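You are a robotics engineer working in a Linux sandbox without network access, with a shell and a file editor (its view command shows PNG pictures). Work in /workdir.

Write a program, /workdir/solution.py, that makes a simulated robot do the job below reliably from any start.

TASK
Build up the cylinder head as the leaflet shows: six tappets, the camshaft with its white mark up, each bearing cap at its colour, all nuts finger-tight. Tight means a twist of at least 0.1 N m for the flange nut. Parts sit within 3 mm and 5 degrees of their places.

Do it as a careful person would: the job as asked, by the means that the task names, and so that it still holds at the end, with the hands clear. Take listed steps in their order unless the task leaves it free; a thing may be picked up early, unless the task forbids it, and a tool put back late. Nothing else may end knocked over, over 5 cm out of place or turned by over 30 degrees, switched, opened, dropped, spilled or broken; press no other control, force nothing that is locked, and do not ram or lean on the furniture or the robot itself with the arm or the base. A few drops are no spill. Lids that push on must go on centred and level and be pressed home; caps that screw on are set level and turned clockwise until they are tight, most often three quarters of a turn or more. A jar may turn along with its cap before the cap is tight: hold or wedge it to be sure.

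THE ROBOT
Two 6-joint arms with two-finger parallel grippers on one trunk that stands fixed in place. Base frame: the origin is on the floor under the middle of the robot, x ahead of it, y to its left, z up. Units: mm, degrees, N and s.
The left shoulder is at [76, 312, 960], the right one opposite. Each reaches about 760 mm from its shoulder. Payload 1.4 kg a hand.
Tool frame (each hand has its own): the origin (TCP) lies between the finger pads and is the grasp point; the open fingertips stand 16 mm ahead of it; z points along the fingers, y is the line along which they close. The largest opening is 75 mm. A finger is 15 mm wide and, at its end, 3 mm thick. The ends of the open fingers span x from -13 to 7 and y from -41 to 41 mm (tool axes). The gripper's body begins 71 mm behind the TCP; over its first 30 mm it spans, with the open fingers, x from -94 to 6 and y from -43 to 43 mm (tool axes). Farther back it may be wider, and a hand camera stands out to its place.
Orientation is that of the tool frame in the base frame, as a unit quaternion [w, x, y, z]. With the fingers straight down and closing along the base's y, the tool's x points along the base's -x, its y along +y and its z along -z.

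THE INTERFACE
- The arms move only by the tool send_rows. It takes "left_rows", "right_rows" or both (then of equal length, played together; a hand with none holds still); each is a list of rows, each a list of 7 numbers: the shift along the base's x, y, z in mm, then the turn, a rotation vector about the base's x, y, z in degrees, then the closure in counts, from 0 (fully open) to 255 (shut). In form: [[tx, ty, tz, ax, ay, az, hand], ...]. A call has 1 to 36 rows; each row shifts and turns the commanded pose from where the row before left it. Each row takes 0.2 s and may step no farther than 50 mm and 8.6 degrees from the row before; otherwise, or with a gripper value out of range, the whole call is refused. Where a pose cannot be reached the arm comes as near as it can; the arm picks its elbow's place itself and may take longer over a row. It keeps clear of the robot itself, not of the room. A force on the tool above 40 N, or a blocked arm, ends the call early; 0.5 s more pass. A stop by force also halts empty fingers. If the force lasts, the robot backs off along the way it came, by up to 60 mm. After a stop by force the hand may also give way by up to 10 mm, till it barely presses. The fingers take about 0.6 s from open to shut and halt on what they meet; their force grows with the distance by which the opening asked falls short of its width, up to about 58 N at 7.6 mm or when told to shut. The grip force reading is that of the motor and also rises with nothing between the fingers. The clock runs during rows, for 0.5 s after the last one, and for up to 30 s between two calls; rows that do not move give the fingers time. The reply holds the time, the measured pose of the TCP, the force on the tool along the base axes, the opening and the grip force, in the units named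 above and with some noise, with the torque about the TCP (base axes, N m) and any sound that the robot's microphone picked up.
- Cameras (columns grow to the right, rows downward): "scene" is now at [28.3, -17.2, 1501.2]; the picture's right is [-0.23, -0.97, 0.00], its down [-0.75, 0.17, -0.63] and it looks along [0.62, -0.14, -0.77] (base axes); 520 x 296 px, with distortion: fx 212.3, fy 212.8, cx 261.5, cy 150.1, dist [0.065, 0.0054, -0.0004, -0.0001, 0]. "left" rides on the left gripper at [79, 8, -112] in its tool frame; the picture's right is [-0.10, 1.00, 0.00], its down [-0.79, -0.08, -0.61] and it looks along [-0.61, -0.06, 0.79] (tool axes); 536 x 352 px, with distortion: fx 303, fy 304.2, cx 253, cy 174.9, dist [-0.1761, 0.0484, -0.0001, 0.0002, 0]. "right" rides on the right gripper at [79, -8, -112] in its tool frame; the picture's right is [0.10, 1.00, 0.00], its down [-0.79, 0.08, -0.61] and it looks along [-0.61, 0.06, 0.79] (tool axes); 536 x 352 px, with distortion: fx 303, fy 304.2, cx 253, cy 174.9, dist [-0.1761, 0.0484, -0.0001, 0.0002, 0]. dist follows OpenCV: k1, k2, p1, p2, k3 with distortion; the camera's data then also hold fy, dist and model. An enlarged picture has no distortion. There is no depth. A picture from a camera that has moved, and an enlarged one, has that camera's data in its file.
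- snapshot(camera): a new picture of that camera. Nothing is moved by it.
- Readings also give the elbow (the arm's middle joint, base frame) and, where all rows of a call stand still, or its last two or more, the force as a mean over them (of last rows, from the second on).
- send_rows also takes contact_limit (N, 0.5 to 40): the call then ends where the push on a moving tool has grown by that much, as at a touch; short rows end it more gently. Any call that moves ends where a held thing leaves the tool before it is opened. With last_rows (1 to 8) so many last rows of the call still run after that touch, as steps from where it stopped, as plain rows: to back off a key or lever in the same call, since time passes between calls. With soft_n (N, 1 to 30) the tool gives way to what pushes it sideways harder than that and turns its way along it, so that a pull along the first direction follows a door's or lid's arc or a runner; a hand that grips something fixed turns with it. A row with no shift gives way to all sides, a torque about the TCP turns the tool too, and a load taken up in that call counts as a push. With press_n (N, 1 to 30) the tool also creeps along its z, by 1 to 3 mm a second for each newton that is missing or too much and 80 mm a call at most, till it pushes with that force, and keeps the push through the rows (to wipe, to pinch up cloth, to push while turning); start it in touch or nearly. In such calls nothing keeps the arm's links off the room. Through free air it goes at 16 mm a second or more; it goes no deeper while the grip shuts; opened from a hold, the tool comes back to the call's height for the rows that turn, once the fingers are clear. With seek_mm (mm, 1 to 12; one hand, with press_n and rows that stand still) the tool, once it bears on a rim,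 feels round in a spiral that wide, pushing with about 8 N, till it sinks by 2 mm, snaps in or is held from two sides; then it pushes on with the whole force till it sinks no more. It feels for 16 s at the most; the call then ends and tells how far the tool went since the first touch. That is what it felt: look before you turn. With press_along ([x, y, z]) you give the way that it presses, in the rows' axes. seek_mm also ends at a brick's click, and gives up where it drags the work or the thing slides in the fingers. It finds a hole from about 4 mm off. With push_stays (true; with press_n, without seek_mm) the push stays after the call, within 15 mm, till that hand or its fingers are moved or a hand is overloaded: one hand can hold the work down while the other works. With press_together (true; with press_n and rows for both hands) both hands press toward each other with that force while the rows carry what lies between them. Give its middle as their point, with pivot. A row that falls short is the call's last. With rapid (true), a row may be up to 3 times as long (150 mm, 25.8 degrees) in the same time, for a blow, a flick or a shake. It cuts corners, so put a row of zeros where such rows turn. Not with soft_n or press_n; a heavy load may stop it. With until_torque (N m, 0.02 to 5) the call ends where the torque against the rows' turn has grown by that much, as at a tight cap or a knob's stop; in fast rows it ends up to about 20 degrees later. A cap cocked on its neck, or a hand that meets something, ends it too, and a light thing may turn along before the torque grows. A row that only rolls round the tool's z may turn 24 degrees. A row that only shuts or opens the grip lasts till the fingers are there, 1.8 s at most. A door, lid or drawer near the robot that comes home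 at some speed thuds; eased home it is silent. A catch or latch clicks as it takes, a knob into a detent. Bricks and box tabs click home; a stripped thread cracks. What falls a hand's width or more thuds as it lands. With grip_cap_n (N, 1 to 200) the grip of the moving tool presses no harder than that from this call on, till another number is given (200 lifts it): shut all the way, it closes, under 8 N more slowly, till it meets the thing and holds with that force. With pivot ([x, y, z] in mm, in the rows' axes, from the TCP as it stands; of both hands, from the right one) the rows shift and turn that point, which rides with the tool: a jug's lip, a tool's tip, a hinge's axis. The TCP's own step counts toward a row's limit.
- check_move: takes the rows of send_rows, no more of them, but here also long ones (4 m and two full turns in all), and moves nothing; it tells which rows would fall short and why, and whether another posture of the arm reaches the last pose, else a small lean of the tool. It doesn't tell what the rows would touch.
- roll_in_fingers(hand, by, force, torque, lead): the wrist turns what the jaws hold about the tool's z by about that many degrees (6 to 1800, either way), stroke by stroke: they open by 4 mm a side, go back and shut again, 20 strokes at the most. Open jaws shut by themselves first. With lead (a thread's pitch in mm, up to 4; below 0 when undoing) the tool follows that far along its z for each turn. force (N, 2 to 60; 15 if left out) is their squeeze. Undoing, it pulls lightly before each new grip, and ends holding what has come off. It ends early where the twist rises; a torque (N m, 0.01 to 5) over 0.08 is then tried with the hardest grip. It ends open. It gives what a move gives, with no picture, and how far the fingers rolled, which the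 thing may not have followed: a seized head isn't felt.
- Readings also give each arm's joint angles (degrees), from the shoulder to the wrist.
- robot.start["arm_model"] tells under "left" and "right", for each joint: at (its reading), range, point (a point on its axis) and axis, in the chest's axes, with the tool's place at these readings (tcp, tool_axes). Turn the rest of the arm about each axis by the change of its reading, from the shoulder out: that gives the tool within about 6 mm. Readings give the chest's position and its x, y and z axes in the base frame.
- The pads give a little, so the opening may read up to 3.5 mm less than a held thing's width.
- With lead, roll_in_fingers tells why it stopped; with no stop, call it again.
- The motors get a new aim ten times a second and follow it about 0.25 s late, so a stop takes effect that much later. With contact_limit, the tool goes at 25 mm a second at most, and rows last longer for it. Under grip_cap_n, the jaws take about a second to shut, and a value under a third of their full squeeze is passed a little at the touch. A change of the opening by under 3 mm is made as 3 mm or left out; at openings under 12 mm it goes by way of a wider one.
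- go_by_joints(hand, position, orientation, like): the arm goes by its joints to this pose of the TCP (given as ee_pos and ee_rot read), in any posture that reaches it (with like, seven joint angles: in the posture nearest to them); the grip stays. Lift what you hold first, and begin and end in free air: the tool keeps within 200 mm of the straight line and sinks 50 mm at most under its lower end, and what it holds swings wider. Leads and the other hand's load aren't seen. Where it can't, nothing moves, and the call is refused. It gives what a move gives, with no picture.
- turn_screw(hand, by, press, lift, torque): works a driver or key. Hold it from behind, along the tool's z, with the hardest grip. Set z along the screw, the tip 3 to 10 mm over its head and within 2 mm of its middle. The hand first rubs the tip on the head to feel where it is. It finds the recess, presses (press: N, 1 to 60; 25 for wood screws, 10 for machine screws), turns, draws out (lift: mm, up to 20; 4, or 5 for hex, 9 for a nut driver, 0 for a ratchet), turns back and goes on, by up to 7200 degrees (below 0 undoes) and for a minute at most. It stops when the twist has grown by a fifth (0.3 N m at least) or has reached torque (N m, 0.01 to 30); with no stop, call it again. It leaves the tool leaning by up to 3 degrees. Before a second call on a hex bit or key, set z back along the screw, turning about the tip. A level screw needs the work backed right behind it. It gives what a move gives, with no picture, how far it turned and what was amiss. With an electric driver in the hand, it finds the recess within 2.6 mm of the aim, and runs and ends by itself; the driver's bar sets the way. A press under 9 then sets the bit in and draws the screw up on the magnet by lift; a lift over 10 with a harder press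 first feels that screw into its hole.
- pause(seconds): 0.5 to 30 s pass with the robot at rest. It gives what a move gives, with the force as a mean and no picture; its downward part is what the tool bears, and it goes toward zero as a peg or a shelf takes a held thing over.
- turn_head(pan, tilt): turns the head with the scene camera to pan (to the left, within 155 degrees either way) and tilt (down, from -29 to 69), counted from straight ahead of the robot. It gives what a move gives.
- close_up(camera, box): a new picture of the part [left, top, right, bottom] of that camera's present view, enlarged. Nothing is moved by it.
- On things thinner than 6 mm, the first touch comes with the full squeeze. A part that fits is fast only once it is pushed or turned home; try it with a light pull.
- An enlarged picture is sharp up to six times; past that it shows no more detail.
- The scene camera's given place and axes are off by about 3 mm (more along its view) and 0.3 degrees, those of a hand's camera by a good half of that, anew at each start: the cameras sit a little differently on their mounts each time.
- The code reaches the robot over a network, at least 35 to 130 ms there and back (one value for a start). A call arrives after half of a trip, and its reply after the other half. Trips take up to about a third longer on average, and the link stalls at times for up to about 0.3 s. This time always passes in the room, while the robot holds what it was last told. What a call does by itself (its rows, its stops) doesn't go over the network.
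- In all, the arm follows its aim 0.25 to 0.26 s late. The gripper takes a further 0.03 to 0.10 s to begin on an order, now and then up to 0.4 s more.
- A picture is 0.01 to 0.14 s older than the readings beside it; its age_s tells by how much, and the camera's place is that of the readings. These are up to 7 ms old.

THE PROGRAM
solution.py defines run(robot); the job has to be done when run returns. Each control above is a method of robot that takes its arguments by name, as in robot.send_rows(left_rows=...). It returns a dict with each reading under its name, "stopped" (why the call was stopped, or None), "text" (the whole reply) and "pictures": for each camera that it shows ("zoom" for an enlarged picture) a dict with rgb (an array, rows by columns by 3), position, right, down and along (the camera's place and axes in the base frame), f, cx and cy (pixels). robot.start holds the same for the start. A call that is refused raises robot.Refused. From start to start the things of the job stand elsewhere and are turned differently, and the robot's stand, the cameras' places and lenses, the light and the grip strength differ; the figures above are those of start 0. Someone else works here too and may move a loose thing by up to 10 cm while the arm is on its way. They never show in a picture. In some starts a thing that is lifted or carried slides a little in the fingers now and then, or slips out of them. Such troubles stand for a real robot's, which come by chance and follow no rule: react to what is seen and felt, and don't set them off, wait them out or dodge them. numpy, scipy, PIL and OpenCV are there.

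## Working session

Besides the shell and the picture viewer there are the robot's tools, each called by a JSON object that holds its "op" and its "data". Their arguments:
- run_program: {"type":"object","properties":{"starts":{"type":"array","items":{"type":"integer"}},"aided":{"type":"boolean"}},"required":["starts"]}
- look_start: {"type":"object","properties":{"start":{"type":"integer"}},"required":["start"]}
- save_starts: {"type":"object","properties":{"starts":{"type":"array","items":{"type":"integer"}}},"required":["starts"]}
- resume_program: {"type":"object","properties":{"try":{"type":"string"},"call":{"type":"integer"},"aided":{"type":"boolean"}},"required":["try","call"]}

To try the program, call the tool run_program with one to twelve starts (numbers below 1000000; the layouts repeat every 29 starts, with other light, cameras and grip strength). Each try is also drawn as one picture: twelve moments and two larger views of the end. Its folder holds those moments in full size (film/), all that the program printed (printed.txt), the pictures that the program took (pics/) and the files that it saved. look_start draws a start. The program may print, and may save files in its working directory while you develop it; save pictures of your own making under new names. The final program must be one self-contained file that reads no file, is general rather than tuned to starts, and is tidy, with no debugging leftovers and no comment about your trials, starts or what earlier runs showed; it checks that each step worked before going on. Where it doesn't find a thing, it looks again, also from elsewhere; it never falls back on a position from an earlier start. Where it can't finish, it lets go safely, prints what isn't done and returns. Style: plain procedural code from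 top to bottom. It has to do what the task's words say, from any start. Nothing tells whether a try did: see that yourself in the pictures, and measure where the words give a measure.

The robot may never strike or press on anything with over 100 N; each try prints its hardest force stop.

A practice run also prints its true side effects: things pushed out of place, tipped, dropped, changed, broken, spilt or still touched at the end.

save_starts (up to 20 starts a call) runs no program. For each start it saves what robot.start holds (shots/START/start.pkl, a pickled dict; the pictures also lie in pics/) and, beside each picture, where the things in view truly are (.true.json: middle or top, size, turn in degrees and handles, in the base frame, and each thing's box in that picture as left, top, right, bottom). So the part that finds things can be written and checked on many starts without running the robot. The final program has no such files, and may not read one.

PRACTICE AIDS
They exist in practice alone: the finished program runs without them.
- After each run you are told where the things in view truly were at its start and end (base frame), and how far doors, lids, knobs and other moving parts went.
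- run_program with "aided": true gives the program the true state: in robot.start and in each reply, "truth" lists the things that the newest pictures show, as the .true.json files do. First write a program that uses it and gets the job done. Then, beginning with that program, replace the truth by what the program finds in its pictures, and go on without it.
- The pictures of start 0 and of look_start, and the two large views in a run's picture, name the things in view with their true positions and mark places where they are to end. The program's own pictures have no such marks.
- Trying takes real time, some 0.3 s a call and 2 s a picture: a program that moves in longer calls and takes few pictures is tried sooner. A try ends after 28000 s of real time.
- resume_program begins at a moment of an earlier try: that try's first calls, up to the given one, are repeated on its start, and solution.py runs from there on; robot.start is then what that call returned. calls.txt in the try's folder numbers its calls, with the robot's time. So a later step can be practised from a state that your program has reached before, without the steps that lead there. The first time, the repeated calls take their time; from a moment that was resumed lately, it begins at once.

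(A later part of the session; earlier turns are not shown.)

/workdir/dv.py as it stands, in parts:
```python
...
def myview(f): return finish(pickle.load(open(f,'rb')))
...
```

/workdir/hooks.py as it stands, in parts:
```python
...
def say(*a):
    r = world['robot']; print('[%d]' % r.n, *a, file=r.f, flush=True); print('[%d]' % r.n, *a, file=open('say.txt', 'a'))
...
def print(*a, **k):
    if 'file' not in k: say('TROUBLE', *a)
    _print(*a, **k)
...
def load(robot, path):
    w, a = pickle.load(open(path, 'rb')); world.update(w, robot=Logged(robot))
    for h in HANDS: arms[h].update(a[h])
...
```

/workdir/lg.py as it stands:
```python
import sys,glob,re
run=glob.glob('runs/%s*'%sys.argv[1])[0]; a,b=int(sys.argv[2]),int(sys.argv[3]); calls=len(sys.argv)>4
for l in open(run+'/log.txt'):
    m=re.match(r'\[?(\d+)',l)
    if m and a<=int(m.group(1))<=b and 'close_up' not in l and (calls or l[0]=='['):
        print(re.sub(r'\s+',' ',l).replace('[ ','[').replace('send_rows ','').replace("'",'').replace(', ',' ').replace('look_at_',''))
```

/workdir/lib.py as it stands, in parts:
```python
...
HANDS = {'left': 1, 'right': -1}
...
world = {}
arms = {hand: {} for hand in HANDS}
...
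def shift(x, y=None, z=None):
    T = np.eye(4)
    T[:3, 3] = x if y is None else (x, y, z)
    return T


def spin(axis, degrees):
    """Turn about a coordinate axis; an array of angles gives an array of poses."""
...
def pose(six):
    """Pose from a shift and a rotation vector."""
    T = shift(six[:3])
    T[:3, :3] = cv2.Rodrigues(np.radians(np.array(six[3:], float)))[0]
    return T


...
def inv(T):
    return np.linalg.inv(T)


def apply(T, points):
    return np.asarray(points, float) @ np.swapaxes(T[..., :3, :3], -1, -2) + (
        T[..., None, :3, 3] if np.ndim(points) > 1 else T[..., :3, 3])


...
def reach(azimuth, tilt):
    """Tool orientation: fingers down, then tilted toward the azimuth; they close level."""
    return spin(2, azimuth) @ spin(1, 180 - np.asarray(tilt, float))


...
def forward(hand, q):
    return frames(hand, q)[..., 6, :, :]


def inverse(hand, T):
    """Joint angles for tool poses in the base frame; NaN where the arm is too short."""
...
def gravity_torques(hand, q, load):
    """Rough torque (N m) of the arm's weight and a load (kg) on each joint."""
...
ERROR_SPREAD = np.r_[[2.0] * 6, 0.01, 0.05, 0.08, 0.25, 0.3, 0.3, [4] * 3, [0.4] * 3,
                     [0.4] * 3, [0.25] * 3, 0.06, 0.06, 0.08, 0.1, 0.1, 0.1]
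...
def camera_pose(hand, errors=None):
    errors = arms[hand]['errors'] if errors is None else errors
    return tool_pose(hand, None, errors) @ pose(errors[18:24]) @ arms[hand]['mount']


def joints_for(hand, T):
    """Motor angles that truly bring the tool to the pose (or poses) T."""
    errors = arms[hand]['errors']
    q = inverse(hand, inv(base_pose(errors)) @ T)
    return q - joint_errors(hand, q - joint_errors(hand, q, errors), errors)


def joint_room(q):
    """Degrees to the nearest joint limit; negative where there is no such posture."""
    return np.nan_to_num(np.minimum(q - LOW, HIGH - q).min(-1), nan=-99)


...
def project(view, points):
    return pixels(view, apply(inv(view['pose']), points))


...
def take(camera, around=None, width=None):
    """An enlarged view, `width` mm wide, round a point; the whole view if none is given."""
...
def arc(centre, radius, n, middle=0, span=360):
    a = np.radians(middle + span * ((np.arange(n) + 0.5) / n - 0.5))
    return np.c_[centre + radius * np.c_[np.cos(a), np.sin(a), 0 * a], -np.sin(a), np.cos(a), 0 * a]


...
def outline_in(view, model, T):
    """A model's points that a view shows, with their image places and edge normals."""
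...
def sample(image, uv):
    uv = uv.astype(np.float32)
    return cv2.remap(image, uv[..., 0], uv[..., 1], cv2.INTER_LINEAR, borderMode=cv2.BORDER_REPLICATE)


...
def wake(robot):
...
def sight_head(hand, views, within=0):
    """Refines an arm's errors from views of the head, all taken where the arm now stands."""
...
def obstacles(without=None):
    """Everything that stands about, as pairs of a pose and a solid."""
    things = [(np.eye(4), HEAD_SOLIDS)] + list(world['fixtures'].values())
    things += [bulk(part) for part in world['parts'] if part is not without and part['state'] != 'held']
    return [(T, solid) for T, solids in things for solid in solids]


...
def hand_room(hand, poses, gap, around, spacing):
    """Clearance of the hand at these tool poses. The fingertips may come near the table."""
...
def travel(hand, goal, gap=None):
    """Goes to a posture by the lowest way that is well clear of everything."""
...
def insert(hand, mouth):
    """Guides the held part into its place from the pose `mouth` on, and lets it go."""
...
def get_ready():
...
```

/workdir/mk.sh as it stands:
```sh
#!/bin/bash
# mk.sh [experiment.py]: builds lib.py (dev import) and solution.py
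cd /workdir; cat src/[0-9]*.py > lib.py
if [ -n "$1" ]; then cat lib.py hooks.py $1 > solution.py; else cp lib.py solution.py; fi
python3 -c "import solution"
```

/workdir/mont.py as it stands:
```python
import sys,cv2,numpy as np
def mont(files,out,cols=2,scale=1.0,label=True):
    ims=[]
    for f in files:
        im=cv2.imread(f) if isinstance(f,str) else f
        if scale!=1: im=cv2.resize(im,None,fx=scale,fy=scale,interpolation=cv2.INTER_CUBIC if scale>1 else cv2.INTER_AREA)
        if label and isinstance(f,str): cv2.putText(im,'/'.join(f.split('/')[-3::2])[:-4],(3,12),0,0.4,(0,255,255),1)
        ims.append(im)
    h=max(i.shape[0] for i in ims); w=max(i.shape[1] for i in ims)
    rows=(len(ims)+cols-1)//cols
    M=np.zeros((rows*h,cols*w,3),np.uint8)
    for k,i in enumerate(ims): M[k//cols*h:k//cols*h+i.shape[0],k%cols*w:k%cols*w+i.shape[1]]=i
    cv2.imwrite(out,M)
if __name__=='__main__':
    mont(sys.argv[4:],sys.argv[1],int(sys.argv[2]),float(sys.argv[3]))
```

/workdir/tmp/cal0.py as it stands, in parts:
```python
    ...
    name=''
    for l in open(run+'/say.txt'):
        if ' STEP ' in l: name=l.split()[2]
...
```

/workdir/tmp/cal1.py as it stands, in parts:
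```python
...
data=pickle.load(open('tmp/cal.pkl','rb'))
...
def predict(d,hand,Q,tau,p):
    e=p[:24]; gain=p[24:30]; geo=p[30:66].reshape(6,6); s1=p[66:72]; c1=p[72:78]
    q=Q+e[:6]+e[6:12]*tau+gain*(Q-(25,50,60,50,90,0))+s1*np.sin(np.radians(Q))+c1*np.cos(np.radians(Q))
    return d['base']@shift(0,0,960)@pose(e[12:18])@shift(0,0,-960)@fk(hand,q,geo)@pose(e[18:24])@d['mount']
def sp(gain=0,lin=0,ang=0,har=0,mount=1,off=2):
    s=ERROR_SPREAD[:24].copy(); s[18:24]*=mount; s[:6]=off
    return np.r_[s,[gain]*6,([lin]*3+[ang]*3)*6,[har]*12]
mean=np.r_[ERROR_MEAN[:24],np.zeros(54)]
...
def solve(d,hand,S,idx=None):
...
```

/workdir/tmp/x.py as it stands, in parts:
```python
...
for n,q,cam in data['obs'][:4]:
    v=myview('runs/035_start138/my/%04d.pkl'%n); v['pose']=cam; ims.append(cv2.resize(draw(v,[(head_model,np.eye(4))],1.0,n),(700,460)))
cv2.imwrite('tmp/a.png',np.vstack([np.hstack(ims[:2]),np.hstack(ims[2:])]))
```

```bash
cd /workdir && cat > exp_i.py <<'EOF'
def run(robot):
    wake(robot); get_ready()
    rng = np.random.default_rng(1); out = {}
    for h in ('right',):
        obs = []; e0 = arms[h]['errors'].copy()
        while len(obs) < 40:
            az, tilt, d = rng.uniform(-60, 110), rng.uniform(5, 60), rng.uniform(0, 200)
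            T = shift(rng.uniform(-30, 30), rng.uniform(-100, 100), rng.uniform(95, 130) + d * 0.3) @ spin(2, az) @ shift(-d - 20, 0, 0) @ reach(0, tilt) @ spin(2, rng.uniform(-20, 20))
            q = joints_for(h, T)
            if joint_room(q) < 8 or hand_room(h, T[None], 30, obstacles(), 8)[0] < 25 or apply(inv(world['base']), T[:3, 3])[0] < 350: continue
            if len(outline_in(dict(pose=T @ arms[h]['mount'], f=510, centre=np.array([536, 352]), barred=np.zeros((704, 1072), 'u1')), head_model, np.eye(4))[0]) < 400: continue
            try: travel(h, q, 30)
            except Trouble as t: say(t); continue
            arms[h]['doubt'] = arms[h]['doubt'] + np.diag(ERROR_SPREAD ** 2) * np.r_[[0.05] * 12, [3] * 6, [0] * 12]
            v = take(h); s = sight_head(h, [v], 25)
            if s > 0.45: obs.append((world['robot'].n, arms[h]['q'].copy(), camera_pose(h)))
        out[h] = dict(base=world['base'], mount=arms[h]['mount'], obs=obs)
    pickle.dump(out, open('cal.pkl', 'wb'))
EOF
./mk.sh exp_i.py; python3 -c "
import json;j=json.load(open('runs/035_start138/pics/029_zoom.json'));print(j)"
```

```text
Traceback (most recent call last):
  File "<string>", line 2, in <module>
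    import json;j=json.load(open('runs/035_start138/pics/029_zoom.json'));print(j)
                            ~~~~^^^^^^^^^^^^^^^^^^^^^^^^^^^^^^^^^^^^^^^^
FileNotFoundError: [Errno 2] No such file or directory: 'runs/035_start138/pics/029_zoom.json'
```

{"op": "run_program", "data": {"starts": [138,122]}}

```text
start 138: the program ran to its end; ended at 211 s after 191 calls; force stops 0; side effects: none; picture: runs/040_start138/film.png
truly, at the start (base frame, mm): bucket tappet middle [451.0, 192.0, 752.0], turned 42.0 degrees; bucket tappet middle [436.0, 248.0, 752.0], turned -58.0 degrees; bucket tappet middle [466.0, 326.0, 752.0], turned -142.0 degrees; bucket tappet middle [545.0, 206.0, 752.0], turned 158.0 degrees; bucket tappet middle [549.0, 270.0, 752.0], turned -77.0 degrees; bucket tappet middle [593.0, 354.0, 752.0], turned -56.0 degrees; camshaft middle [360.0, -175.0, 775.0], turned -99.0 degrees; red-marked bearing cap middle [610.0, -351.0, 749.0], turned -35.0 degrees; yellow-marked bearing cap middle [503.0, -317.0, 749.0], turned -4.0 degrees; blue-marked bearing cap middle [726.0, -232.0, 749.0], turned 20.0 degrees; flange nut middle [324.0, 144.0, 745.0], turned -29.0 degrees; flange nut middle [320.0, 255.0, 745.0], turned 154.0 degrees; flange nut middle [339.0, 327.0, 745.0], turned -6.0 degrees; flange nut middle [298.0, 36.0, 745.0], turned -62.0 degrees; flange nut middle [496.0, 244.0, 745.0], turned 45.0 degrees; flange nut middle [338.0, 215.0, 745.0], turned -7.0 degrees
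truly, at the end (base frame, mm): bucket tappet middle [451.0, 192.0, 752.0], turned 42.0 degrees; bucket tappet middle [436.0, 248.0, 752.0], turned -58.0 degrees; bucket tappet middle [466.0, 326.0, 752.0], turned -142.0 degrees; bucket tappet middle [545.0, 206.0, 752.0], turned 158.0 degrees; bucket tappet middle [549.0, 270.0, 752.0], turned -77.0 degrees; bucket tappet middle [593.0, 354.0, 752.0], turned -56.0 degrees; camshaft middle [360.0, -175.0, 775.0], turned -99.0 degrees; yellow-marked bearing cap middle [503.0, -317.0, 749.0], turned -4.0 degrees; blue-marked bearing cap middle [726.0, -232.0, 749.0], turned 20.0 degrees; flange nut middle [324.0, 144.0, 745.0], turned -29.0 degrees; flange nut middle [320.0, 255.0, 745.0], turned 154.0 degrees; flange nut middle [339.0, 327.0, 745.0], turned -6.0 degrees; flange nut middle [298.0, 36.0, 745.0], turned -62.0 degrees; flange nut middle [496.0, 244.0, 745.0], turned 45.0 degrees; flange nut middle [338.0, 215.0, 745.0], turned -7.0 degrees; camshaft cradle middle [358.0, -189.0, 757.0], turned -99.0 degrees

start 122: the program ran to its end; ended at 211 s after 186 calls; force stops 0; side effects: none; picture: runs/040_start122/film.png
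truly, at the start (base frame, mm): bucket tappet middle [451.0, 193.0, 752.0], turned 149.0 degrees; bucket tappet middle [562.0, 229.0, 752.0], turned -88.0 degrees; bucket tappet middle [552.0, 309.0, 752.0], turned 32.0 degrees; bucket tappet middle [678.0, 215.0, 752.0], turned -63.0 degrees; bucket tappet middle [508.0, 209.0, 752.0], turned -64.0 degrees; bucket tappet middle [588.0, 379.0, 752.0], turned -109.0 degrees; camshaft middle [359.0, -151.0, 775.0], turned -95.0 degrees; red-marked bearing cap middle [515.0, -256.0, 749.0], turned 107.0 degrees; yellow-marked bearing cap middle [746.0, -396.0, 749.0], turned 127.0 degrees; blue-marked bearing cap middle [618.0, -226.0, 749.0], turned 126.0 degrees; flange nut middle [350.0, 167.0, 745.0], turned -79.0 degrees; flange nut middle [382.0, 204.0, 745.0], turned -88.0 degrees; flange nut middle [342.0, 218.0, 745.0], turned -37.0 degrees; flange nut middle [406.0, 65.0, 745.0], turned -103.0 degrees; flange nut middle [457.0, 242.0, 745.0], turned -28.0 degrees; flange nut middle [526.0, 354.0, 745.0], turned -153.0 degrees
truly, at the end (base frame, mm): bucket tappet middle [451.0, 193.0, 752.0], turned 149.0 degrees; bucket tappet middle [562.0, 229.0, 752.0], turned -88.0 degrees; bucket tappet middle [552.0, 309.0, 752.0], turned 32.0 degrees; bucket tappet middle [678.0, 215.0, 752.0], turned -63.0 degrees; bucket tappet middle [508.0, 209.0, 752.0], turned -64.0 degrees; bucket tappet middle [588.0, 379.0, 752.0], turned -109.0 degrees; camshaft middle [359.0, -151.0, 775.0], turned -95.0 degrees; red-marked bearing cap middle [515.0, -256.0, 749.0], turned 107.0 degrees; yellow-marked bearing cap middle [746.0, -396.0, 749.0], turned 127.0 degrees; blue-marked bearing cap middle [618.0, -226.0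, 749.0], turned 126.0 degrees; flange nut middle [350.0, 167.0, 745.0], turned -79.0 degrees; flange nut middle [382.0, 204.0, 745.0], turned -88.0 degrees; flange nut middle [342.0, 218.0, 745.0], turned -37.0 degrees; flange nut middle [406.0, 65.0, 745.0], turned -103.0 degrees; flange nut middle [457.0, 242.0, 745.0], turned -28.0 degrees; flange nut middle [526.0, 354.0, 745.0], turned -153.0 degrees
```

```bash
cd /workdir && cat > tmp/cal3.py <<'EOF'
import sys; sys.path.insert(0,'tmp')
from cal1 import *
np.set_printoptions(precision=1,suppress=True,linewidth=200)
names=['off%d'%j for j in range(1,7)]+['give%d'%j for j in range(1,7)]+['base'+a for a in 'x y z rx ry rz'.split()]+['mount'+a for a in 'x y z rx ry rz'.split()]+['gain%d'%j for j in range(1,7)]+['J%d%s'%(j,a) for j in range(1,7) for a in 'x y z rx ry rz'.split()]
for f in sorted(glob.glob('runs/040*/cal.pkl')):
    d=pickle.load(open(f,'rb'))['right']; print(f,len(d['obs']))
    for name,S in dict(now=sp(),gain=sp(gain=.05),lin=sp(lin=10),ang=sp(ang=2),har=sp(har=4),mount=sp(mount=10),off=sp(off=6)).items():
        p,c,r,x=solve(d,'right',S); print(name,int(c),'rms %.2f'%r,int(x),p[:6],p[7:12].round(2).tolist(),p[12:18],p[18:24])
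    out=[]
    for i,n in enumerate(names):
        S=sp(); S[i]=.2 if 'gain' in n else 2 if 'give' in n else 6 if 'r' in n[-2:] or 'off' in n else 30
        p,c,r,x=solve(d,'right',S); out.append((int(c),n,round(float(p[i]),2),round(float(r),2)))
    print(sorted(out)[:7])
EOF
C=260 ./py tmp/cal3.py
```

```text
runs/040_start122/cal.pkl 40
now 213 rms 0.64 33 [ 0.7  0.6 -1.  -2.7 -0.4  3.3] [0.04, 0.1, 0.32, 0.85, 0.5] [-12.4  -6.7  -1.   -0.2  -1.2  -0.7] [ 0.2  0.1  0.   0.  -0.2  0. ]
gain 220 rms 0.58 25 [ 0.6 -0.6 -0.4 -2.6 -0.4  3.3] [0.07, 0.09, 0.25, 0.48, 0.5] [-11.4  -5.3  -2.7  -0.4  -0.8  -0.6] [ 0.1  0.1  0.3 -0.  -0.1  0. ]
lin 226 rms 0.59 18 [ 0.2 -0.8 -1.2 -1.7 -0.4  3.3] [0.07, 0.14, 0.37, 0.81, 0.5] [-2.6 -1.3 -0.2 -0.3 -1.  -0.1] [ 0.1  0.1  0.  -0.  -0.2  0. ]
ang 241 rms 0.59 25 [ 0.   0.1 -0.6 -2.  -0.2  1.7] [0.05, 0.13, 0.26, 0.72, 0.5] [-12.7  -7.3  -1.7   0.1  -0.   -0.7] [ 0.3  0.   0.1  0.1 -0.1  0. ]
har 249 rms 0.57 25 [ 1.  -0.6 -0.5 -2.2 -0.5  3.2] [0.07, 0.1, 0.26, 0.48, 0.5] [-11.5  -5.3  -2.6  -0.4  -0.8  -0.6] [ 0.1  0.1  0.3 -0.  -0.1  0. ]
mount 231 rms 0.64 31 [ 0.8  0.6 -0.9 -2.7 -0.4  1.5] [0.04, 0.1, 0.32, 0.85, 0.5] [-12.4  -6.8  -0.5  -0.2  -1.2  -0.7] [ 0.4  1.6  0.3  0.  -0.2  1.8]
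off 221 rms 0.64 29 [ 0.8  0.6 -1.  -2.7 -0.4  3.4] [0.04, 0.1, 0.32, 0.84, 0.5] [-12.3  -6.7  -0.9  -0.2  -1.2  -0.7] [ 0.2  0.1  0.   0.  -0.2 -0. ]
[(198, 'gain1', 0.01, 0.58), (204, 'J1x', -15.82, 0.64), (204, 'basex', -16.0, 0.64), (205, 'baserz', -2.8, 0.64), (208, 'J1ry', -1.42, 0.64), (208, 'basery', -1.43, 0.64), (211, 'J5x', -2.87, 0.61)]
runs/040_start138/cal.pkl 40
now 245 rms 0.62 73 [ 1.2 -0.1 -1.6 -5.8 -1.5  1.1] [0.05, 0.09, 0.35, 0.42, 0.5] [-26.6  -1.9  -3.   -0.1  -0.7  -1.4] [-0.1  0.   0.1  0.2 -0.3  0. ]
gain 268 rms 0.59 71 [ 1.2 -0.7 -0.9 -6.2 -1.5  1.1] [0.06, 0.1, 0.18, 0.51, 0.5] [-26.   -1.4  -1.9  -0.1  -0.7  -1.3] [ 0.1  0.2 -0.1  0.1 -0.3 -0. ]
lin 220 rms 0.54 23 [ 0.  -1.4 -2.4 -4.  -1.5  1.1] [0.07, 0.11, 0.32, 0.46, 0.5] [-4.5 -0.3 -0.2 -0.1 -0.7 -0.2] [ 0.1  0.2  0.   0.1 -0.2 -0. ]
ang 284 rms 0.61 62 [ 0.3  0.1 -0.8 -2.7 -1.   0.5] [0.06, 0.09, 0.36, 0.53, 0.49] [-25.7  -2.9  -0.8   0.   -0.   -1.4] [-0.   0.2  0.1  0.1 -0.2 -0.1]
har 294 rms 0.58 69 [ 0.9 -0.9 -0.7 -5.5 -1.5  1.1] [0.07, 0.11, 0.18, 0.51, 0.5] [-26.   -1.5  -1.6  -0.1  -0.7  -1.3] [ 0.1  0.1 -0.1  0.1 -0.3 -0. ]
mount 264 rms 0.62 71 [ 1.2 -0.1 -1.6 -5.9 -1.6  0.5] [0.05, 0.09, 0.35, 0.46, 0.5] [-26.6  -2.2  -2.7  -0.1  -0.7  -1.4] [-0.1  0.5  0.3  0.2 -0.3  0.6]
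off 249 rms 0.62 64 [ 1.3 -0.1 -1.6 -5.9 -1.5  1.1] [0.05, 0.1, 0.34, 0.42, 0.5] [-26.4  -2.   -2.7  -0.1  -0.7  -1.4] [-0.1  0.   0.1  0.2 -0.3 -0. ]
[(193, 'J1x', -33.76, 0.62), (193, 'basex', -34.25, 0.62), (201, 'baserz', -5.64, 0.62), (239, 'J3z', -2.77, 0.58), (240, 'J4ry', -5.34, 0.62), (240, 'off4', -5.93, 0.62), (241, 'J4x', 9.79, 0.61)]
```

```bash
cd /workdir && cat > tmp/cal4.py <<'EOF'
import sys; sys.path.insert(0,'tmp')
from cal1 import *
np.set_printoptions(precision=1,suppress=True,linewidth=200)
sets={k:d for k,d in data.items() if len(d['obs'])>=12}
for f in sorted(glob.glob('runs/040*/cal.pkl')): sets[(f[5:17],'right')]=pickle.load(open(f,'rb'))['right']
fits=[]
for k,d in sets.items():
    S=sp(off=3); S[12:15]=25; h=k[1]; p,c,r,x=solve(d,h,S)
    Q=np.array([o[1] for o in d['obs']]); tau=gravity_torques(h,Q,0); P=predict(d,h,Q,tau,p); use=np.flatnonzero(S)
    def res(p2):
        C=predict(d,h,Q,tau,p2); return (np.c_[C[:,:3,3]-P[:,:3,3],Rotation.from_matrix((C@inv(P))[:,:3,:3]).as_rotvec(degrees=True)]*W).ravel()
    J=np.array([res(p+1e-3*S[i]*np.eye(78)[i])/1e-3 for i in use]).T; cov=inv(J.T@J+np.eye(len(use)))*np.outer(S[use],S[use])
    fits.append((k,d,p,cov,use)); print(k[0][-3:],h[0],len(Q),p[:6],p[7:10].round(2).tolist(),p[12:15],'+-',np.sqrt(np.diag(cov))[12:15],p[15:18])
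def err(h,q,p,grav):
    e=p[:24]; return (shift(0,0,960)@pose(e[12:18])@shift(0,0,-960)@forward(h,q+e[:6]+grav*e[6:12]*gravity_torques(h,q,0))-forward(h,q))[:3,3]
out=[]
for grav in (0,1):
 for x in (250,300,350,400,450,550):
  for y in (-100,0,100,200,300,450):
   for z in (800,900,1020):
    for tilt in (0,20,45):
      E=[]
      for k,d,p,cov,use in fits:
        h=k[1]; q=inverse(h,shift(x,y*HANDS[h],z)@reach(0,tilt))
        if np.isnan(q).any(): break
        E.append(err(h,q,p,grav))
      else:
        E=np.array(E); out.append((round(float(np.sqrt((E**2).mean())),1),grav,x,y,z,tilt,E.mean(0).round(1).tolist(),E.std(0).round(1).tolist()))
for o in sorted(out)[:6]+sorted(out,key=lambda o:sum(s*s for s in o[-1]))[:6]: print(o)
EOF
C=200 ./py tmp/cal4.py
```

```text
100 l 14 [-0.2 -1.4 -0.5  0.3 -0.5 -0. ] [0.11, 0.15, 0.38] [ 6.2  2.7 -2.5] +- [2.8 2.  3.7] [ 0.2 -0.3 -0. ]
100 r 23 [-0.5 -0.2 -0.7  1.2 -0.8  1.6] [0.07, 0.13, 0.17] [ 9.9  3.2 -0.7] +- [2.4 1.3 2.3] [-0.2 -0.3  0. ]
107 r 31 [-0.7 -0.4 -0.3 -0.9 -1.5 -2.1] [0.04, 0.13, 0.19] [-6.5  0.3 -3.1] +- [2.3 0.9 1.8] [-0.5 -0.4 -0. ]
115 r 33 [ 0.1 -0.6 -1.2 -0.3  0.3  1.9] [0.07, 0.18, 0.29] [-2.3  0.2  1.1] +- [2.2 1.  1.9] [-0.3 -0.2 -0. ]
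t95 l 15 [ 0.3 -0.6 -0.7 -1.9  0.1  1.6] [0.07, 0.13, 0.29] [-5.6  3.4 -1.9] +- [2.7 1.7 3.4] [ 0.5 -0.6  0. ]
t95 r 26 [-0.1 -0.3 -0.9 -2.1 -0.4 -0.2] [0.06, 0.15, 0.23] [-7.1  0.8 -1.1] +- [2.4 1.2 2.3] [-0.3 -0.6 -0. ]
116 l 12 [ 0.6 -0.8 -1.   2.2  1.5 -3.2] [0.07, 0.15, 0.6] [ 4.  -0.1 -7.3] +- [2.7 2.3 3.5] [ 0.4 -0.4 -0. ]
116 r 17 [-0.2 -0.1 -1.2  1.  -0.3  2.4] [0.06, 0.13, 0.31] [-1.7  0.8 -0.1] +- [2.7 2.1 3.4] [-0.2 -0.1 -0. ]
121 l 19 [ 0.5 -0.8 -0.8 -0.6  1.5  2.3] [0.08, 0.13, 0.27] [-9.7  1.2  1.1] +- [2.4 1.4 3.2] [ 0.2 -0.2  0. ]
121 r 19 [ 0.6 -1.2  0.4 -0.7  1.4 -1. ] [0.08, 0.11, 0.12] [-4.9  2.3  2.3] +- [2.4 1.6 3.9] [-0.1 -0.2  0. ]
122 l 15 [-1.1 -0.  -1.4  2.5 -3.2 -3.5] [0.08, 0.13, 0.3] [ 4.9 -3.2 -1.5] +- [2.6 2.  3.2] [ 0.1 -0.4  0. ]
129 l 14 [-0.4 -0.7 -0.8 -0.  -1.   0.1] [0.08, 0.15, 0.37] [-5.6 -3.6 -3.1] +- [2.7 1.8 3.4] [ 0.  -0.2  0. ]
129 r 26 [-0.2  0.  -0.8  1.2 -0.7  1.6] [0.06, 0.15, 0.13] [ 1.1 -4.7 -1.9] +- [2.3 1.1 2.1] [-0.7 -0.2 -0. ]
131 l 16 [-0.4 -0.8 -0.4  1.3 -1.3 -3.2] [0.09, 0.16, 0.27] [ 9.1  3.1 -7.3] +- [2.8 1.9 3.6] [ 0.5 -0.5 -0. ]
131 r 23 [ 0.3 -1.  -0.6 -0.1  1.  -2.5] [0.1, 0.15, 0.28] [ 3.2  7.9 -7.1] +- [2.4 1.6 3.5] [-0.  -0.3  0. ]
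132 l 14 [-0.3 -0.7 -0.7 -0.6 -1.   0.7] [0.08, 0.15, 0.39] [-1.1  1.6 -0.6] +- [2.7 1.8 3.5] [ 0.1 -0.3  0. ]
132 r 26 [ 0.3 -0.9 -0.2 -0.1  1.1  1.2] [0.09, 0.17, 0.21] [4.2 1.3 0.7] +- [2.4 1.2 2.2] [-0.3 -0.3  0. ]
137 l 34 [-0.  -0.3 -0.2 -0.5 -0.8 -0.4] [0.08, 0.15, 0.22] [2.2 0.4 3.5] +- [2.2 1.1 2.2] [ 0.  -0.9 -0. ]
138 l 14 [ 0.3 -1.3 -1.1  2.2  1.1 -2.8] [0.11, 0.13, 0.35] [ 3.2 -0.4 -0.2] +- [2.4 1.6 3.6] [-0.1 -0.1 -0. ]
122 r 40 [ 0.1  0.7 -1.  -2.7 -0.4  3.3] [0.04, 0.1, 0.31] [-16.3  -7.6  -0.8] +- [2.2 1.  1.4] [-0.2 -1.2 -0. ]
138 r 40 [-0.1  0.  -1.8 -5.9 -1.5  1. ] [0.05, 0.1, 0.34] [-34.3  -3.1  -2.6] +- [2.2 0.9 1.5] [-0.1 -0.7 -0. ]
(3.2, 1, 400, 300, 900, 0, [-0.5, 0.7, 2.2], [3.6, 2.7, 2.4])
(3.2, 1, 450, 300, 800, 0, [-0.0, 0.6, 1.7], [3.6, 2.9, 2.4])
(3.2, 1, 450, 300, 900, 0, [-0.8, 0.7, 1.7], [3.6, 2.6, 2.4])
(3.3, 1, 350, 300, 900, 0, [-0.3, 0.7, 2.5], [3.6, 2.8, 2.4])
(3.3, 1, 400, 300, 800, 0, [0.6, 0.6, 2.3], [3.6, 2.9, 2.4])
(3.3, 1, 400, 300, 1020, 0, [-1.3, 0.8, 2.2], [3.8, 2.5, 2.4])
(3.2, 1, 450, 300, 900, 0, [-0.8, 0.7, 1.7], [3.6, 2.6, 2.4])
(3.2, 1, 400, 300, 900, 0, [-0.5, 0.7, 2.2], [3.6, 2.7, 2.4])
(3.4, 1, 350, 300, 1020, 0, [-1.4, 0.8, 2.4], [3.7, 2.6, 2.4])
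(3.3, 1, 400, 300, 1020, 0, [-1.3, 0.8, 2.2], [3.8, 2.5, 2.4])
(3.3, 1, 350, 300, 900, 0, [-0.3, 0.7, 2.5], [3.6, 2.8, 2.4])
(5.5, 0, 400, 300, 1020, 0, [-0.1, 0.8, 8.0], [3.8, 2.5, 2.5])
```

```bash
cd /workdir
N=110 C=150 ./py lg.py 035_start129 267 460 | grep -v "nudge\|] lead\|sight\|] load 0.[4-9]" | cut -c1-150 | head -80
```

```text
[267] route ===== camshaft [-193. -191.] -> [0. 0.] right az 90 tilt 20 via None 
[272] look_at True 0.6 [-191.21 -172.01 -51.67] lean 1 
[275] look_at True 0.6 [-191.3 -173.12 -51.06] lean 0 
[276] settle 0.9 [-191.35 -155.92 -43.09] 
[277] set_fingers 21.9 
[280] pick [0.35 36.32 8.69 -116.25 117.31 19.68] 
[280] attitude_for az 0 sink 7 
[286] work 0.61 [0.18 3.56 58.32 -0.26 0.28 0.69] 
[289] work 0.57 [2.44 2.45 40. -0.2 -0.22 0.44] 
[293] settle 1.87 [1.96 1.52 40.33 -0.38 -0.23 0.04] 
[295] work 0.56 [1.74 1.82 40.64 -0.37 -0.33 0.06] 
[299] settle 1.46 [1. 0.89 40.26 -0.57 -0.17 0.31] 
[301] work 0.56 [0.76 1.2 40.19 -0.46 -0.1 0.31] 
[305] settle 1.46 [0.58 0.78 39.96 -0.56 -0.08 0.29] 
[307] work 0.55 [0.52 0.9 40.13 -0.51 -0.05 0.29] 
[308] land [-0.56 -0.32 32.36 -1.22 0.89 0.26] [0.2 -1.83 -0.95 -0.7 -0. 0.1 ] 
[310] work 0.5 [-0.44 0.43 34.56 -3.39 0.88 0.15] 
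[311] work_in [-0.49 1.34 28.98 -0.98 -0.05 0. ] [-0.36 -0.3 0.58 -1.94 -1.41 -0.2 ] 
[313] work 0.55 [-0.08 2.05 32.35 -3.4 -0.14 -0.01] 
[314] work_in [-1.06 0.27 29.16 -0.82 0.23 -0.24] [-0.13 0.43 0.52 -1.88 -1.43 -0.28] 
[316] work 0.56 [-0.19 0.34 32.62 -3.67 0.12 -0.37] 
[319] work 0.56 [-1.5 1.73 44.19 -0.62 0.17 0.18] 
[323] settle 1.82 [1.17 1.09 43.02 -0.65 -0.26 0.2 ] 
[325] work 0.48 [0.39 1.54 43.06 -0.58 0.15 0.33] 
[329] settle 2.58 [-0.28 -0.12 41.63 -0.7 0.46 -0.09] 
[331] work 0.57 [-0.31 0.16 41.48 -0.61 0.58 -0.08] 
[335] settle 1.54 [1.68 1.11 42.18 -0.39 0.11 0.11] 
```

```bash
cd /workdir && cat src/5b_parts.py
```

```text
def corners(solid, margin=0):
    x, y, a, b, r, bottom, top = solid
    return list(itertools.product((x - a - r - margin, x + a + r + margin), (y - b - r - margin, y + b + r + margin), (bottom, top + margin)))


def grid_of(xs, ys, z):
    return np.stack(np.meshgrid(xs, ys, [z], indexing='ij'), -1)[:, :, 0]


def bar(view, T, solids):
    for solid in solids:
        blot(view, apply(T, corners(solid, 2.5)))


def bar_known(view):
    """Bars all that is known to stand about, but for the head."""
    for name in {'leaflet', 'cradle'} & set(world['fixtures']):
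        bar(view, *world['fixtures'][name])
    for part in world['parts']:
        bar(view, *bulk(part))
    return view


def is_barred(view, point):
    return sample(view['barred'], project(view, point)[None, None]).any()


def behind_head(point, eye):
    return not len(in_sight(np.array([point]), eye, [(-54, -128, TABLE, 54, 128, 0)]))


def find_leaflet():
    """Finds the leaflet by the pale border of its sheet."""
    view = take('scene', (220, 0, 20), 1000)
    bar(view, np.eye(4), HEAD_SOLIDS)
    white, grid = view['rgb'].min(2), grid_of(np.arange(90, 330, 3), np.arange(-300, 300, 3), TABLE)
    up = (LEAFLET[0] - LEAFLET[1]) / 304
    pairs = [((0, y, 0) + 5 * up, (-9, y, 0)) for y in range(-200, 201, 25)]
    pairs += [(k * up + (0, 204 * s, 0), k * up + (0, 220 * s, 0)) for k in range(10, 280, 30) for s in (-1, 1)]
    guesses = []
    for yaw in range(-24, 25, 3):
        inside, outside = (np.array([sample(white, project(view, grid + apply(spin(2, yaw), point))) for point in side]) for side in zip(*pairs))
        score = np.clip(inside - outside, -0.1, 0.15).mean(0)
        guesses.append((score.max(), shift(grid.reshape(-1, 3)[score.argmax()]) @ spin(2, yaw)))
    T, _, support = fit([view], leaflet_model, max(guesses, key=lambda guess: guess[0])[1], spread(9, 9, 1, 0.3, 0.3, 3), blurs=(8, 5, 3, 2))
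    if support > 0.4:
        world['fixtures']['leaflet'] = (T, LEAFLET_SOLIDS)


FRONT_EDGE = -282
TABLE_GRID = grid_of(np.arange(FRONT_EDGE, 340, 1.5), np.arange(-580, 580, 1.5), TABLE + 10)


def mapped(view, image, grid):
    """An image of a view at the points of a grid, and which of them it shows."""
    uv = project(view, grid)
    inside = (uv > 1).all(2) & (uv < np.array(view['barred'].shape[::-1]) - 2).all(2)
    return sample(image, uv), inside & (apply(inv(view['pose']), grid)[..., 2] > 60) & (sample(view['barred'], uv) == 0)


def table_map(view):
    """A view of the table as from above: the log of its colours over those of the wood round about."""
    colours, inside = mapped(view, view['rgb'], TABLE_GRID)
    colours[~inside] = np.median(colours[inside], 0) if inside.any() else 0
    wood = cv2.medianBlur((colours * 255).astype(np.uint8), 61) / np.float32(255)
    return np.log((colours + 0.03) / (wood + 0.03)) * inside[..., None]


def peaks(score, least, apart, grid=TABLE_GRID):
    """Places on a grid where a score is highest round about."""
    tops = (score == cv2.dilate(score, np.ones((apart, apart)))) & (score > least)
    return sorted(zip(score[tops], grid[tops]), key=lambda peak: -peak[0])[:12]


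def standing(view, point, height):
    """Where a thing stands whose point at this height shows at a point of the table grid."""
    eye = view['pose'][:3, 3]
    return shift(eye + (point - eye) * (TABLE + height - eye[2]) / (point[2] - eye[2]) - (0, 0, height))


def hints(view):
    """Guesses at parts, by colour: the score, the name, and poses to try."""
    r, g, b = np.moveaxis(table_map(view), -1, 0)
    steel = np.clip((b - r) / 0.25, 0, 1)
    brass = np.clip(np.maximum(g - b - 0.1, -(r + g) / 2 - 0.5) / 0.4, 0, 1) * (b - r < 0.3)
    blurred = lambda image, mm: cv2.GaussianBlur(image, (0, 0), mm / 1.5)
    found = [(score, 'tappet', [standing(view, at, 15)]) for score, at in peaks(blurred(steel, 7), 0.25, 15)]
    found += [(score, 'nut', [standing(view, at, 6) @ spin(2, turn) for turn in (0, 20, 40)]) for score, at in peaks(blurred(brass, 4), 0.2, 11)]
    marks = {'red': np.minimum(r - g - 0.4, r - b - 0.2), 'yellow': np.minimum(g - b - 0.5, g + 0.1), 'blue': b - r - 0.9}
    for colour, lead in marks.items():
        for score, at in peaks(blurred(np.clip(lead / 0.3, 0, 1), 4), 0.3, 31):
            found.append((score, colour + ' cap', [standing(view, at, 18) @ spin(2, turn) for turn in range(0, 180, 12)]))
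    shaft = np.zeros((165, 165), np.float32)
    shaft[76:89] = 1 / (13 * 165)
    shaft[62:68] = shaft[97:103] = -0.5 / (12 * 165)
    small = cv2.resize(steel, None, fx=1 / 3, fy=1 / 3, interpolation=cv2.INTER_AREA)
    best = (0,)
    for turn in range(0, 180, 4):
        kernel = cv2.resize(cv2.warpAffine(shaft, cv2.getRotationMatrix2D((82, 82), turn, 1), shaft.shape), (55, 55), interpolation=cv2.INTER_AREA)
        score = cv2.filter2D(small, -1, 9 * kernel, borderType=cv2.BORDER_CONSTANT)
        i, j = np.unravel_index(score.argmax(), score.shape)
        best = max(best, (score.max(), turn, 3 * i, 3 * j))
    if best[0] > 0.3:
        T = standing(view, TABLE_GRID[best[2] + 1, best[3] + 1], 38) @ shift(0, 0, 35)
        found.append((best[0], 'camshaft', [T @ spin(2, best[1] + end) @ shift(0, -14, 0) for end in (0, 180)]))
    return found


def level_at(points):
    """The height of the deck, the plate or the table at these places."""
    x, y = np.abs(points[..., 0]), np.abs(points[..., 1])
    return np.where((x < 54) & (y < 128), 0, np.where((x < 70) & (y < 160), PLATE, TABLE))


def changes(view, first):
    """Guesses at fallen parts, by where a view shows edges that the first one from there did not."""
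    now, then = (cv2.morphologyEx(each['smooth'], cv2.MORPH_GRADIENT, np.ones((3, 3))).max(2) for each in (view, first))
    view, ground = bar_known(dict(view, barred=0 * view['barred'])), TABLE_GRID.copy()
    ground[..., 2] = level_at(ground) + 10
    fresh = np.maximum(now - cv2.dilate(then, np.ones((3, 3))), 0) * (view['barred'] == 0)
    score, inside = mapped(view, cv2.GaussianBlur(fresh, (0, 0), 5), ground)
    return [(score, at, view, first) for score, at in peaks(score * inside, 0.008, 21, ground) if not behind_head(at, view['pose'][:3, 3])]


def support_in(view, kind, T):
    return fit([view], KINDS[kind]['model'], T, 1e-6 * np.eye(6), blurs=(1,))[2]


def misses_at(kind, T):
    """How often a hand has failed to find or to grip a part there."""
    return sum(np.linalg.norm((apply(tool, PADS) - middle(kind, T))[:2]) < 14 for _, tool in world['failures'])


def lie_of(kind, view, at, within):
    """The likeliest pose of a small part that lies somehow on a level face near a point of it, and its support."""
    model, fits = KINDS[kind]['model'], []
    for rest in rests(kind):
        start = shift(at) @ rest
        doubt = spread(within, within, 2, 3, 3, 10, about=start) + spread(0, 0, 0, 0, 0, 20 * (kind == 'nut'))
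        fits += [fit([view], model, start, doubt, T, (4, 2.5, 1.5, 1)) for T in likely_places(view, model, start, within, 2)]
    shown = [len(outline_in(view, model, T)[0]) / len(model(apply(inv(T), view['pose'][:3, 3]))) for T, _, _ in fits]
    return max([(T, support * min(1, 1.4 * share)) for (T, _, support), share in zip(fits, shown)], key=lambda result: result[1], default=(None, 0))


def end_for_end(view, T, expected):
    """A tappet's pose T or its reverse. The closed end looks even and the hollow end mottled, where one shows."""
    eye = apply(inv(T), view['pose'][:3, 3])
    end, reverse = 24 * (eye[2] > 12), T[:3, 2] @ expected[:3, 2] < 0
    if abs(eye[2] - 12) - 12 > 0.25 * np.linalg.norm(eye):
        face = np.vstack([arc((0, 0, end), radius, 4 * radius)[:, :3] for radius in range(1, 10)])
        shade = np.log(sample(view['rgb'], project(view, apply(T, face))[None])[0].mean(1) + 0.03)
        plane = np.c_[face[:, :2], np.ones(len(face))]
        reverse = (np.std(shade - plane @ np.linalg.lstsq(plane, shade, rcond=None)[0]) > 0.13) == (end > 0)
    return T @ shift(0, 0, 24) @ spin(0, 180) if reverse else T


def missing():
    """The names of the parts that the job needs and that are not accounted for."""
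    return list(Counter(name for name, _ in STEPS) - Counter(part['name'] for part in world['parts']))


def find_fallen(name, guesses):
    """Adds a part that lies in any way at one of the guesses: a score, a point, a view and, if there is one, an earlier view."""
    kind, tried, found = kind_of(name), [], []
    for _, at, view, first in sorted(guesses, key=lambda guess: -guess[0]):
        if len(tried) == 5 or is_barred(bar_known(view), at) or any(np.linalg.norm(at - other) < 15 for other in tried):
            continue
        tried.append(at)
        T, support = lie_of(kind, bar_known(take(view['camera'], at, 130)), (*at[:2], level_at(at)), 26 if kind == 'cap' else 12)
        if support > (0.36 if first else 0.48) and T[0, 3] > FRONT_EDGE + 10 and misses_at(kind, T) < 3:
            gain = support_in(view, kind, T) - support_in(first, kind, T) if first else 1
            if gain > 0.12:
                found.append((support + gain, T))
    if found:
        world['parts'].append(dict(name=name, kind=kind, pose=max(found, key=lambda result: result[0])[1], state='loose'))


def recognise(views):
    """Adds the parts that the views show standing on the table, large ones first, none within another. Returns the guesses."""
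    for view in views:
        bar(view, np.eye(4), HEAD_SOLIDS)
    guesses, wanted = [(*hint, view) for view in views for hint in hints(bar_known(view))], missing()
    for _, name, tries, view in sorted(guesses, key=lambda guess: (list(KINDS).index(kind_of(guess[1])), -guess[0])):
        kind = kind_of(name)
        if is_barred(view, middle(kind, tries[0])) or name not in (wanted if kind in ROUND else missing()):
            continue
        model, within = KINDS[kind]['model'], 25 if kind == 'camshaft' else 5
        fits = [fit([view], model, T, spread(within, within, 0.5, 0.3, 0.3, KINDS[kind]['askew'] or 0.01), likely)
                for T in tries for likely in likely_places(view, model, T, within, 2)]
        T, _, support = max(fits, key=lambda result: result[2], default=(None, None, 0))
        if support > 0.42 and T[0, 3] > FRONT_EDGE + 8 and misses_at(kind, T) < 3 and clearance(T[None, None, :3, 3], obstacles())[0] > 5:
            world['parts'].append(dict(name=name, kind=kind, pose=T, state='loose'))
            if kind == 'camshaft':
                world['fixtures']['cradle'] = (shift(*T[:2, 3], TABLE) @ spin(2, heading(T)), CRADLE_SOLIDS)
            for other in views:
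                bar_known(other)
    return guesses


def survey():
    """Looks over the table with the scene camera and lists the loose parts anew."""
    world['parts'] = fitted()
    if not any(part['kind'] == 'camshaft' for part in world['parts']):
        world['fixtures'].pop('cradle', None)
    find_leaflet()
    views = [take('scene', (x, y, TABLE), 600) for x in (-140, 160) for y in (-300, 0, 300)]
    recognise(views)
    firsts = world.setdefault('first views', views)
    for name in missing():
        if name != 'camshaft':
            find_fallen(name, [guess for pair in zip(views, firsts) for guess in changes(*pair)])


def view_of_head():
    return take('scene', (0, 10, 10), 340)


def newly_at(name, place, before, after):
    """The part that has come to a place on the head between two views, if there is one."""
    kind = kind_of(name)
    model, seat, mouth = (KINDS[kind][key] for key in ('model', 'seat', 'mouth'))
    doubt = spread(1, 2, 2, 1, 5, 1) if kind == 'camshaft' else spread(0.5, 0.5, 2, 2, 4, 20 if kind == 'nut' else 1)
    fits = [fit([after], model, shift(*place, z) @ turn, doubt) for z in np.arange(seat, mouth + 3, 2)
            for turn in (turns_of(kind) if kind == 'nut' else [np.eye(4)])]
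    gains = [support - support_in(before, kind, T) for T, _, support in fits]
    if max(gains) > 0.12:
        return dict(name=name, kind=kind, pose=fits[np.argmax(gains)][0], state='loose', place=place)
```

```bash
cd /workdir && N=400 C=150 ./py lg.py 035_start129 336 470 | grep -v "nudge\|] lead\|sight\|] load 0.[4-9]\|settle" | cut -c1-130 | head -60; echo; N=400 C=200 ./py lg.py 035_start121 1 130 | grep  "recog\|route\|TROUB\|fallen\|landing\|look_at\|vantage" | cut -c1-230 | head -30
```

```text
[337] work 0.56 [1.69 1.14 42.28 -0.4 0.14 0.11] 
[338] land [0.72 0.37 35.14 -0.82 0.82 0.1 ] [0.01 -1.16 -1.85 -0.93 -0.85 -0.06] 
[340] work 0.54 [0.77 0.81 36.09 -1.61 0.35 0.02] 
[341] work_in [1.31 2.62 31.65 -0.57 -0.48 0.15] [-0.47 0.01 0.31 -2.13 -1.78 -0.16] 
[343] work 0.48 [0.01 4.73 33.49 -1.6 -1.06 0.24] 
[344] work_in [-1.12 5.99 32.19 -0.65 -0.7 0.38] [-1.05 0.86 0.17 -1.43 -2.1 -0.41] 
[346] work 0.56 [-0.12 5.78 33.43 -1.71 -1.11 0.35] 
[349] work 0.57 [-2.38 -1.69 40.52 -0.35 -0.04 -0.2 ] 
[352] work 0.58 [1.21 0.91 40.87 0.37 -0.35 0.02] 
[353] land [1.64 0.5 37.86 0.08 -0.2 -0.03] [0.01 -0.95 -1.65 -1.22 -1.5 -0.07] 
[355] work 0.47 [1.2 1.09 38.11 0.09 0. 0.07] 
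[356] work_in [3.35 3.12 34.74 0.34 -0.67 0.17] [-0.13 0.29 0.42 -2.01 -1.22 -0.03] 
[358] work 0.42 [2.72 4.18 35.69 0.29 -0.99 0.23] 
[359] work_in [2. -0.08 32.57 -1.16 -1.11 0.11] [-0.45 1.03 -0.07 -1.52 -2.74 0.09] 
[361] work 0.51 [2.23 0.6 33.97 -2.04 -0.76 0.34] 
[361] TROUBLE At the camshaft: the camshaft does not go in 
[362] landing [-191.45 -193.11 -51.12] lean 0 tilt 31 
[370] let_go 
[370] put_down 
[376] newly_at None 
[383] recognise {camshaft: [[-193 -192]] cap: [[-59 -432] [-47 -224] [117 -381]] tappet: [] nut: [[-74 320] [-127 271] [-120 25] [
[383] route ===== camshaft [-193. -192.] -> [0. 0.] left az -90 tilt 20 via None 
[388] look_at True 0.62 [-192.03 -170.43 -55.26] lean 0 
[391] look_at True 0.57 [-193.39 -170.49 -55.18] lean 0 
[393] set_fingers 21.9 
[396] pick [-0.06 43.82 7.92 116.54 116.54 -20.26] 
[396] attitude_for az 0 sink 7 
[401] work 0.66 [6.34 1.67 81.78 -0.44 -0.91 0.93] 
[404] work 0.65 [2.21 -0.09 43.4 -0.25 -0.01 -0.27] 
[410] work 0.66 [1.24 -0.81 39.88 -0.62 1.04 -0.21] 
[411] land [1.15 -0.75 38.93 -0.57 1.12 -0.21] [-0.08 -1.31 -1.25 -1.19 -1.12 0.12] 
[413] work 0.62 [1.24 -0.78 39.33 -0.61 1.12 -0.18] 
[414] work_in [1.09 -2.13 30.64 -1.19 0.41 -0.01] [0.26 -0.83 0.18 -1.2 0.95 0.09] 
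[416] load 0.36 [-38.52 -0.86 22.64] 
[416] work 0.63 [-0.68 -3.91 32.09 -2.95 0.45 -0.87] 
[417] work_in [0.66 0.72 28.4 -0.45 0.14 -0.07] [0.12 0.14 -0.5 -0.26 0.76 0.24] 
[419] load 0.37 [-39.17 -0.98 22.16] 
[419] work 0.62 [0.26 -0.44 29.99 -1.9 -0.02 -0.21] 
[421] let_go 
[426] newly_at [1.31 0.04 33. -3.85 12.14 0.09] 
[426] route ===== camshaft [1. 0.] lean 12 -> [0. 0.] right az 18 tilt 35 via None RESCUE 
[430] look_at True 0.53 [1.95 19.41 30.82] lean 4 
[433] look_at True 0.54 [2.28 19.28 30.43] lean 5 
[438] set_fingers 0.0 
[438] TROUBLE At the camshaft: the fingers have missed the camshaft 
[439] set_fingers 13.8 
[445] newly_at [0.83 -0.22 31.71 -1.92 6.72 0.19] 
[445] route ===== camshaft [1. -0.] -> [0. 0.] left az -90 tilt 22 via None 
[449] look_at True 0.61 [3.6 21.39 32.47] lean 21 
[449] TROUBLE At the camshaft: the left arm cannot reach that far 
[450] set_fingers 69.7 
[455] newly_at [0.78 -0.22 31.69 -1.88 6.38 0.17] 
[455] route ===== camshaft [1. -0.] -> [0. 0.] left az -89 tilt 22 via None 
[460] look_at True 0.62 [2.51 21.68 31.23] lean 21 
[463] look_at True 0.56 [1.32 20.66 31.69] lean 21 
[466] set_fingers 21.9 
[469] pick [-4.25 42.85 7.02 106.94 98.09 8.96] 
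[469] attitude_for az 0 sink 7 

[13] recognise {camshaft: [[-162 -168]] cap: [[-25 -264] [134 -330] [55 -241]] tappet: [[73 241] [104 404] [-44 200] [-56 285] [-125 322] [-71 354]] nut: [[4 282] [-155 371] [-133 128] [-183 289] [-14
[38] route ===== tappet [-125. 322.] -> [0. 100.] left az -90 tilt -20 via None 
[41] look_at False 0.59 [-120.57 322.57 -76.49] lean 179 
[41] route ===== tappet [-121. 323.] lean 179 -> [0. 0.] left az 70 tilt 50 via [-203. 50.] RESCUE 
[45] look_at True 0.53 [-120.2 319.46 -76.69] lean 179 
[47] look_at True 0.56 [-120.55 317.06 -77.04] lean 178 
[52] landing [-210.39 41.07 -75.06] lean 88 tilt -40 cpu 5 
[59] route ===== tappet [-209. 40.] lean 87 -> [0. 0.] left az 51 tilt -40 via [-203. 50.] RESCUE 
[63] look_at True 0.49 [-202.34 50.75 -75.02] lean 91 
[64] TROUBLE At the tappet: the left arm did not get there: stopped in row 5 (left hand): the arm was blocked; the commanded pose is now the measured one 
[78] recognise {camshaft: [[-162 -168]] cap: [[-25 -264] [55 -241] [134 -330]] tappet: [[73 241] [104 404] [-44 200] [-56 285] [-71 354]] nut: [[4 282] [-155 371] [-133 128] [-183 289] [-149 223] [-22
[79] find_fallen tappet 2 [(0.051 [-198.0 47.0 -78.0]) (0.047 [-204.0 50.0 -78.0])] [array([-204. 54. -75.])] 
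[79] route ===== tappet [-212. 45.] lean 90 -> [0. 0.] left az -129 tilt 40 via [-203. 50.] RESCUE 
[82] look_at False 0.48 [-200.41 53.33 -74.98] lean 90 
[82] route ===== tappet [-193. 63.] lean 90 -> [0. 0.] right az 51 tilt 45 via [-203. 50.] RESCUE 
[90] look_at True 0.46 [-205.07 52.08 -74.69] lean 90 
[92] look_at True 0.51 [-207.07 53.16 -74.97] lean 90 
[99] landing [-203.86 50.96 -86.73] lean 6 tilt -40 
[106] route ===== tappet [-71. 354.] -> [0. 100.] left az 100 tilt -20 via None 
[113] look_at True 0.53 [-67.22 356.07 -76.67] lean 2 
[115] look_at True 0.51 [-66.85 354.81 -76.81] lean 4 
```

```bash
cd /workdir && cat > tmp/ef.py <<'EOF'
from dv import *
import re,os
rows=[]
for run in sorted(glob.glob('runs/03[1235]_*')):
    name=''; fresh=False
    for l in open(run+'/say.txt'):
        if ' route ' in l: name=l.split()[3] if len(l.split())>3 else ''; fresh=True
        m=re.match(r'\[(\d+)\] look_at (\w+) ([\d.]+) \[([^\]]*)\] lean (\d+)',l)
        if m and name=='tappet' and fresh:
            fresh=False
            if 20<int(m[5])<160: continue
            f=run+'/my/%04d.pkl'%int(m[1])
            if not os.path.exists(f): continue
            v=myview(f); at=np.array(m[4].split(),float); T=shift(at-(0,0,12))
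            eye=apply(inv(T),v['pose'][:3,3])
            face=np.vstack([arc((0,0,24),r,4*r)[:,:3] for r in range(1,10)])
            shade=np.log(sample(v['rgb'],project(v,apply(T,face))[None])[0].mean(1)+.03)
            plane=np.c_[face[:,:2],np.ones(len(face))]; s=np.std(shade-plane@np.linalg.lstsq(plane,shade,rcond=None)[0])
            uv=project(v,at); w=int(44*v['f']/np.linalg.norm(eye))
            im=cv2.resize(cv2.getRectSubPix((v['rgb'][:,:,::-1]*255).astype('u1'),(w,w),tuple(map(float,uv))),(140,140))[::-1,::-1].copy()
            cv2.putText(im,'%s %s %.2f'%(run.split('start')[1],m[1],s),(2,12),0,.4,(0,255,255),1); rows.append((s,im))
rows.sort(key=lambda r:-r[0]); print(len(rows),np.round([r[0] for r in rows[:40]],2))
ims=[r[1] for r in rows[:30]]; cv2.imwrite('tmp/a.png',np.vstack([np.hstack(ims[k:k+10]) for k in (0,10,20)]))
EOF
C=400 ./py tmp/ef.py
```

```text
167 [0.53 0.52 0.46 0.46 0.44 0.44 0.43 0.43 0.43 0.34 0.33 0.33 0.31 0.29 0.28 0.25 0.23 0.18 0.17 0.15 0.14 0.13 0.13 0.13 0.13 0.11 0.1  0.1  0.09 0.08 0.08 0.08 0.08 0.08 0.08 0.08 0.07 0.07 0.07
 0.07]
```

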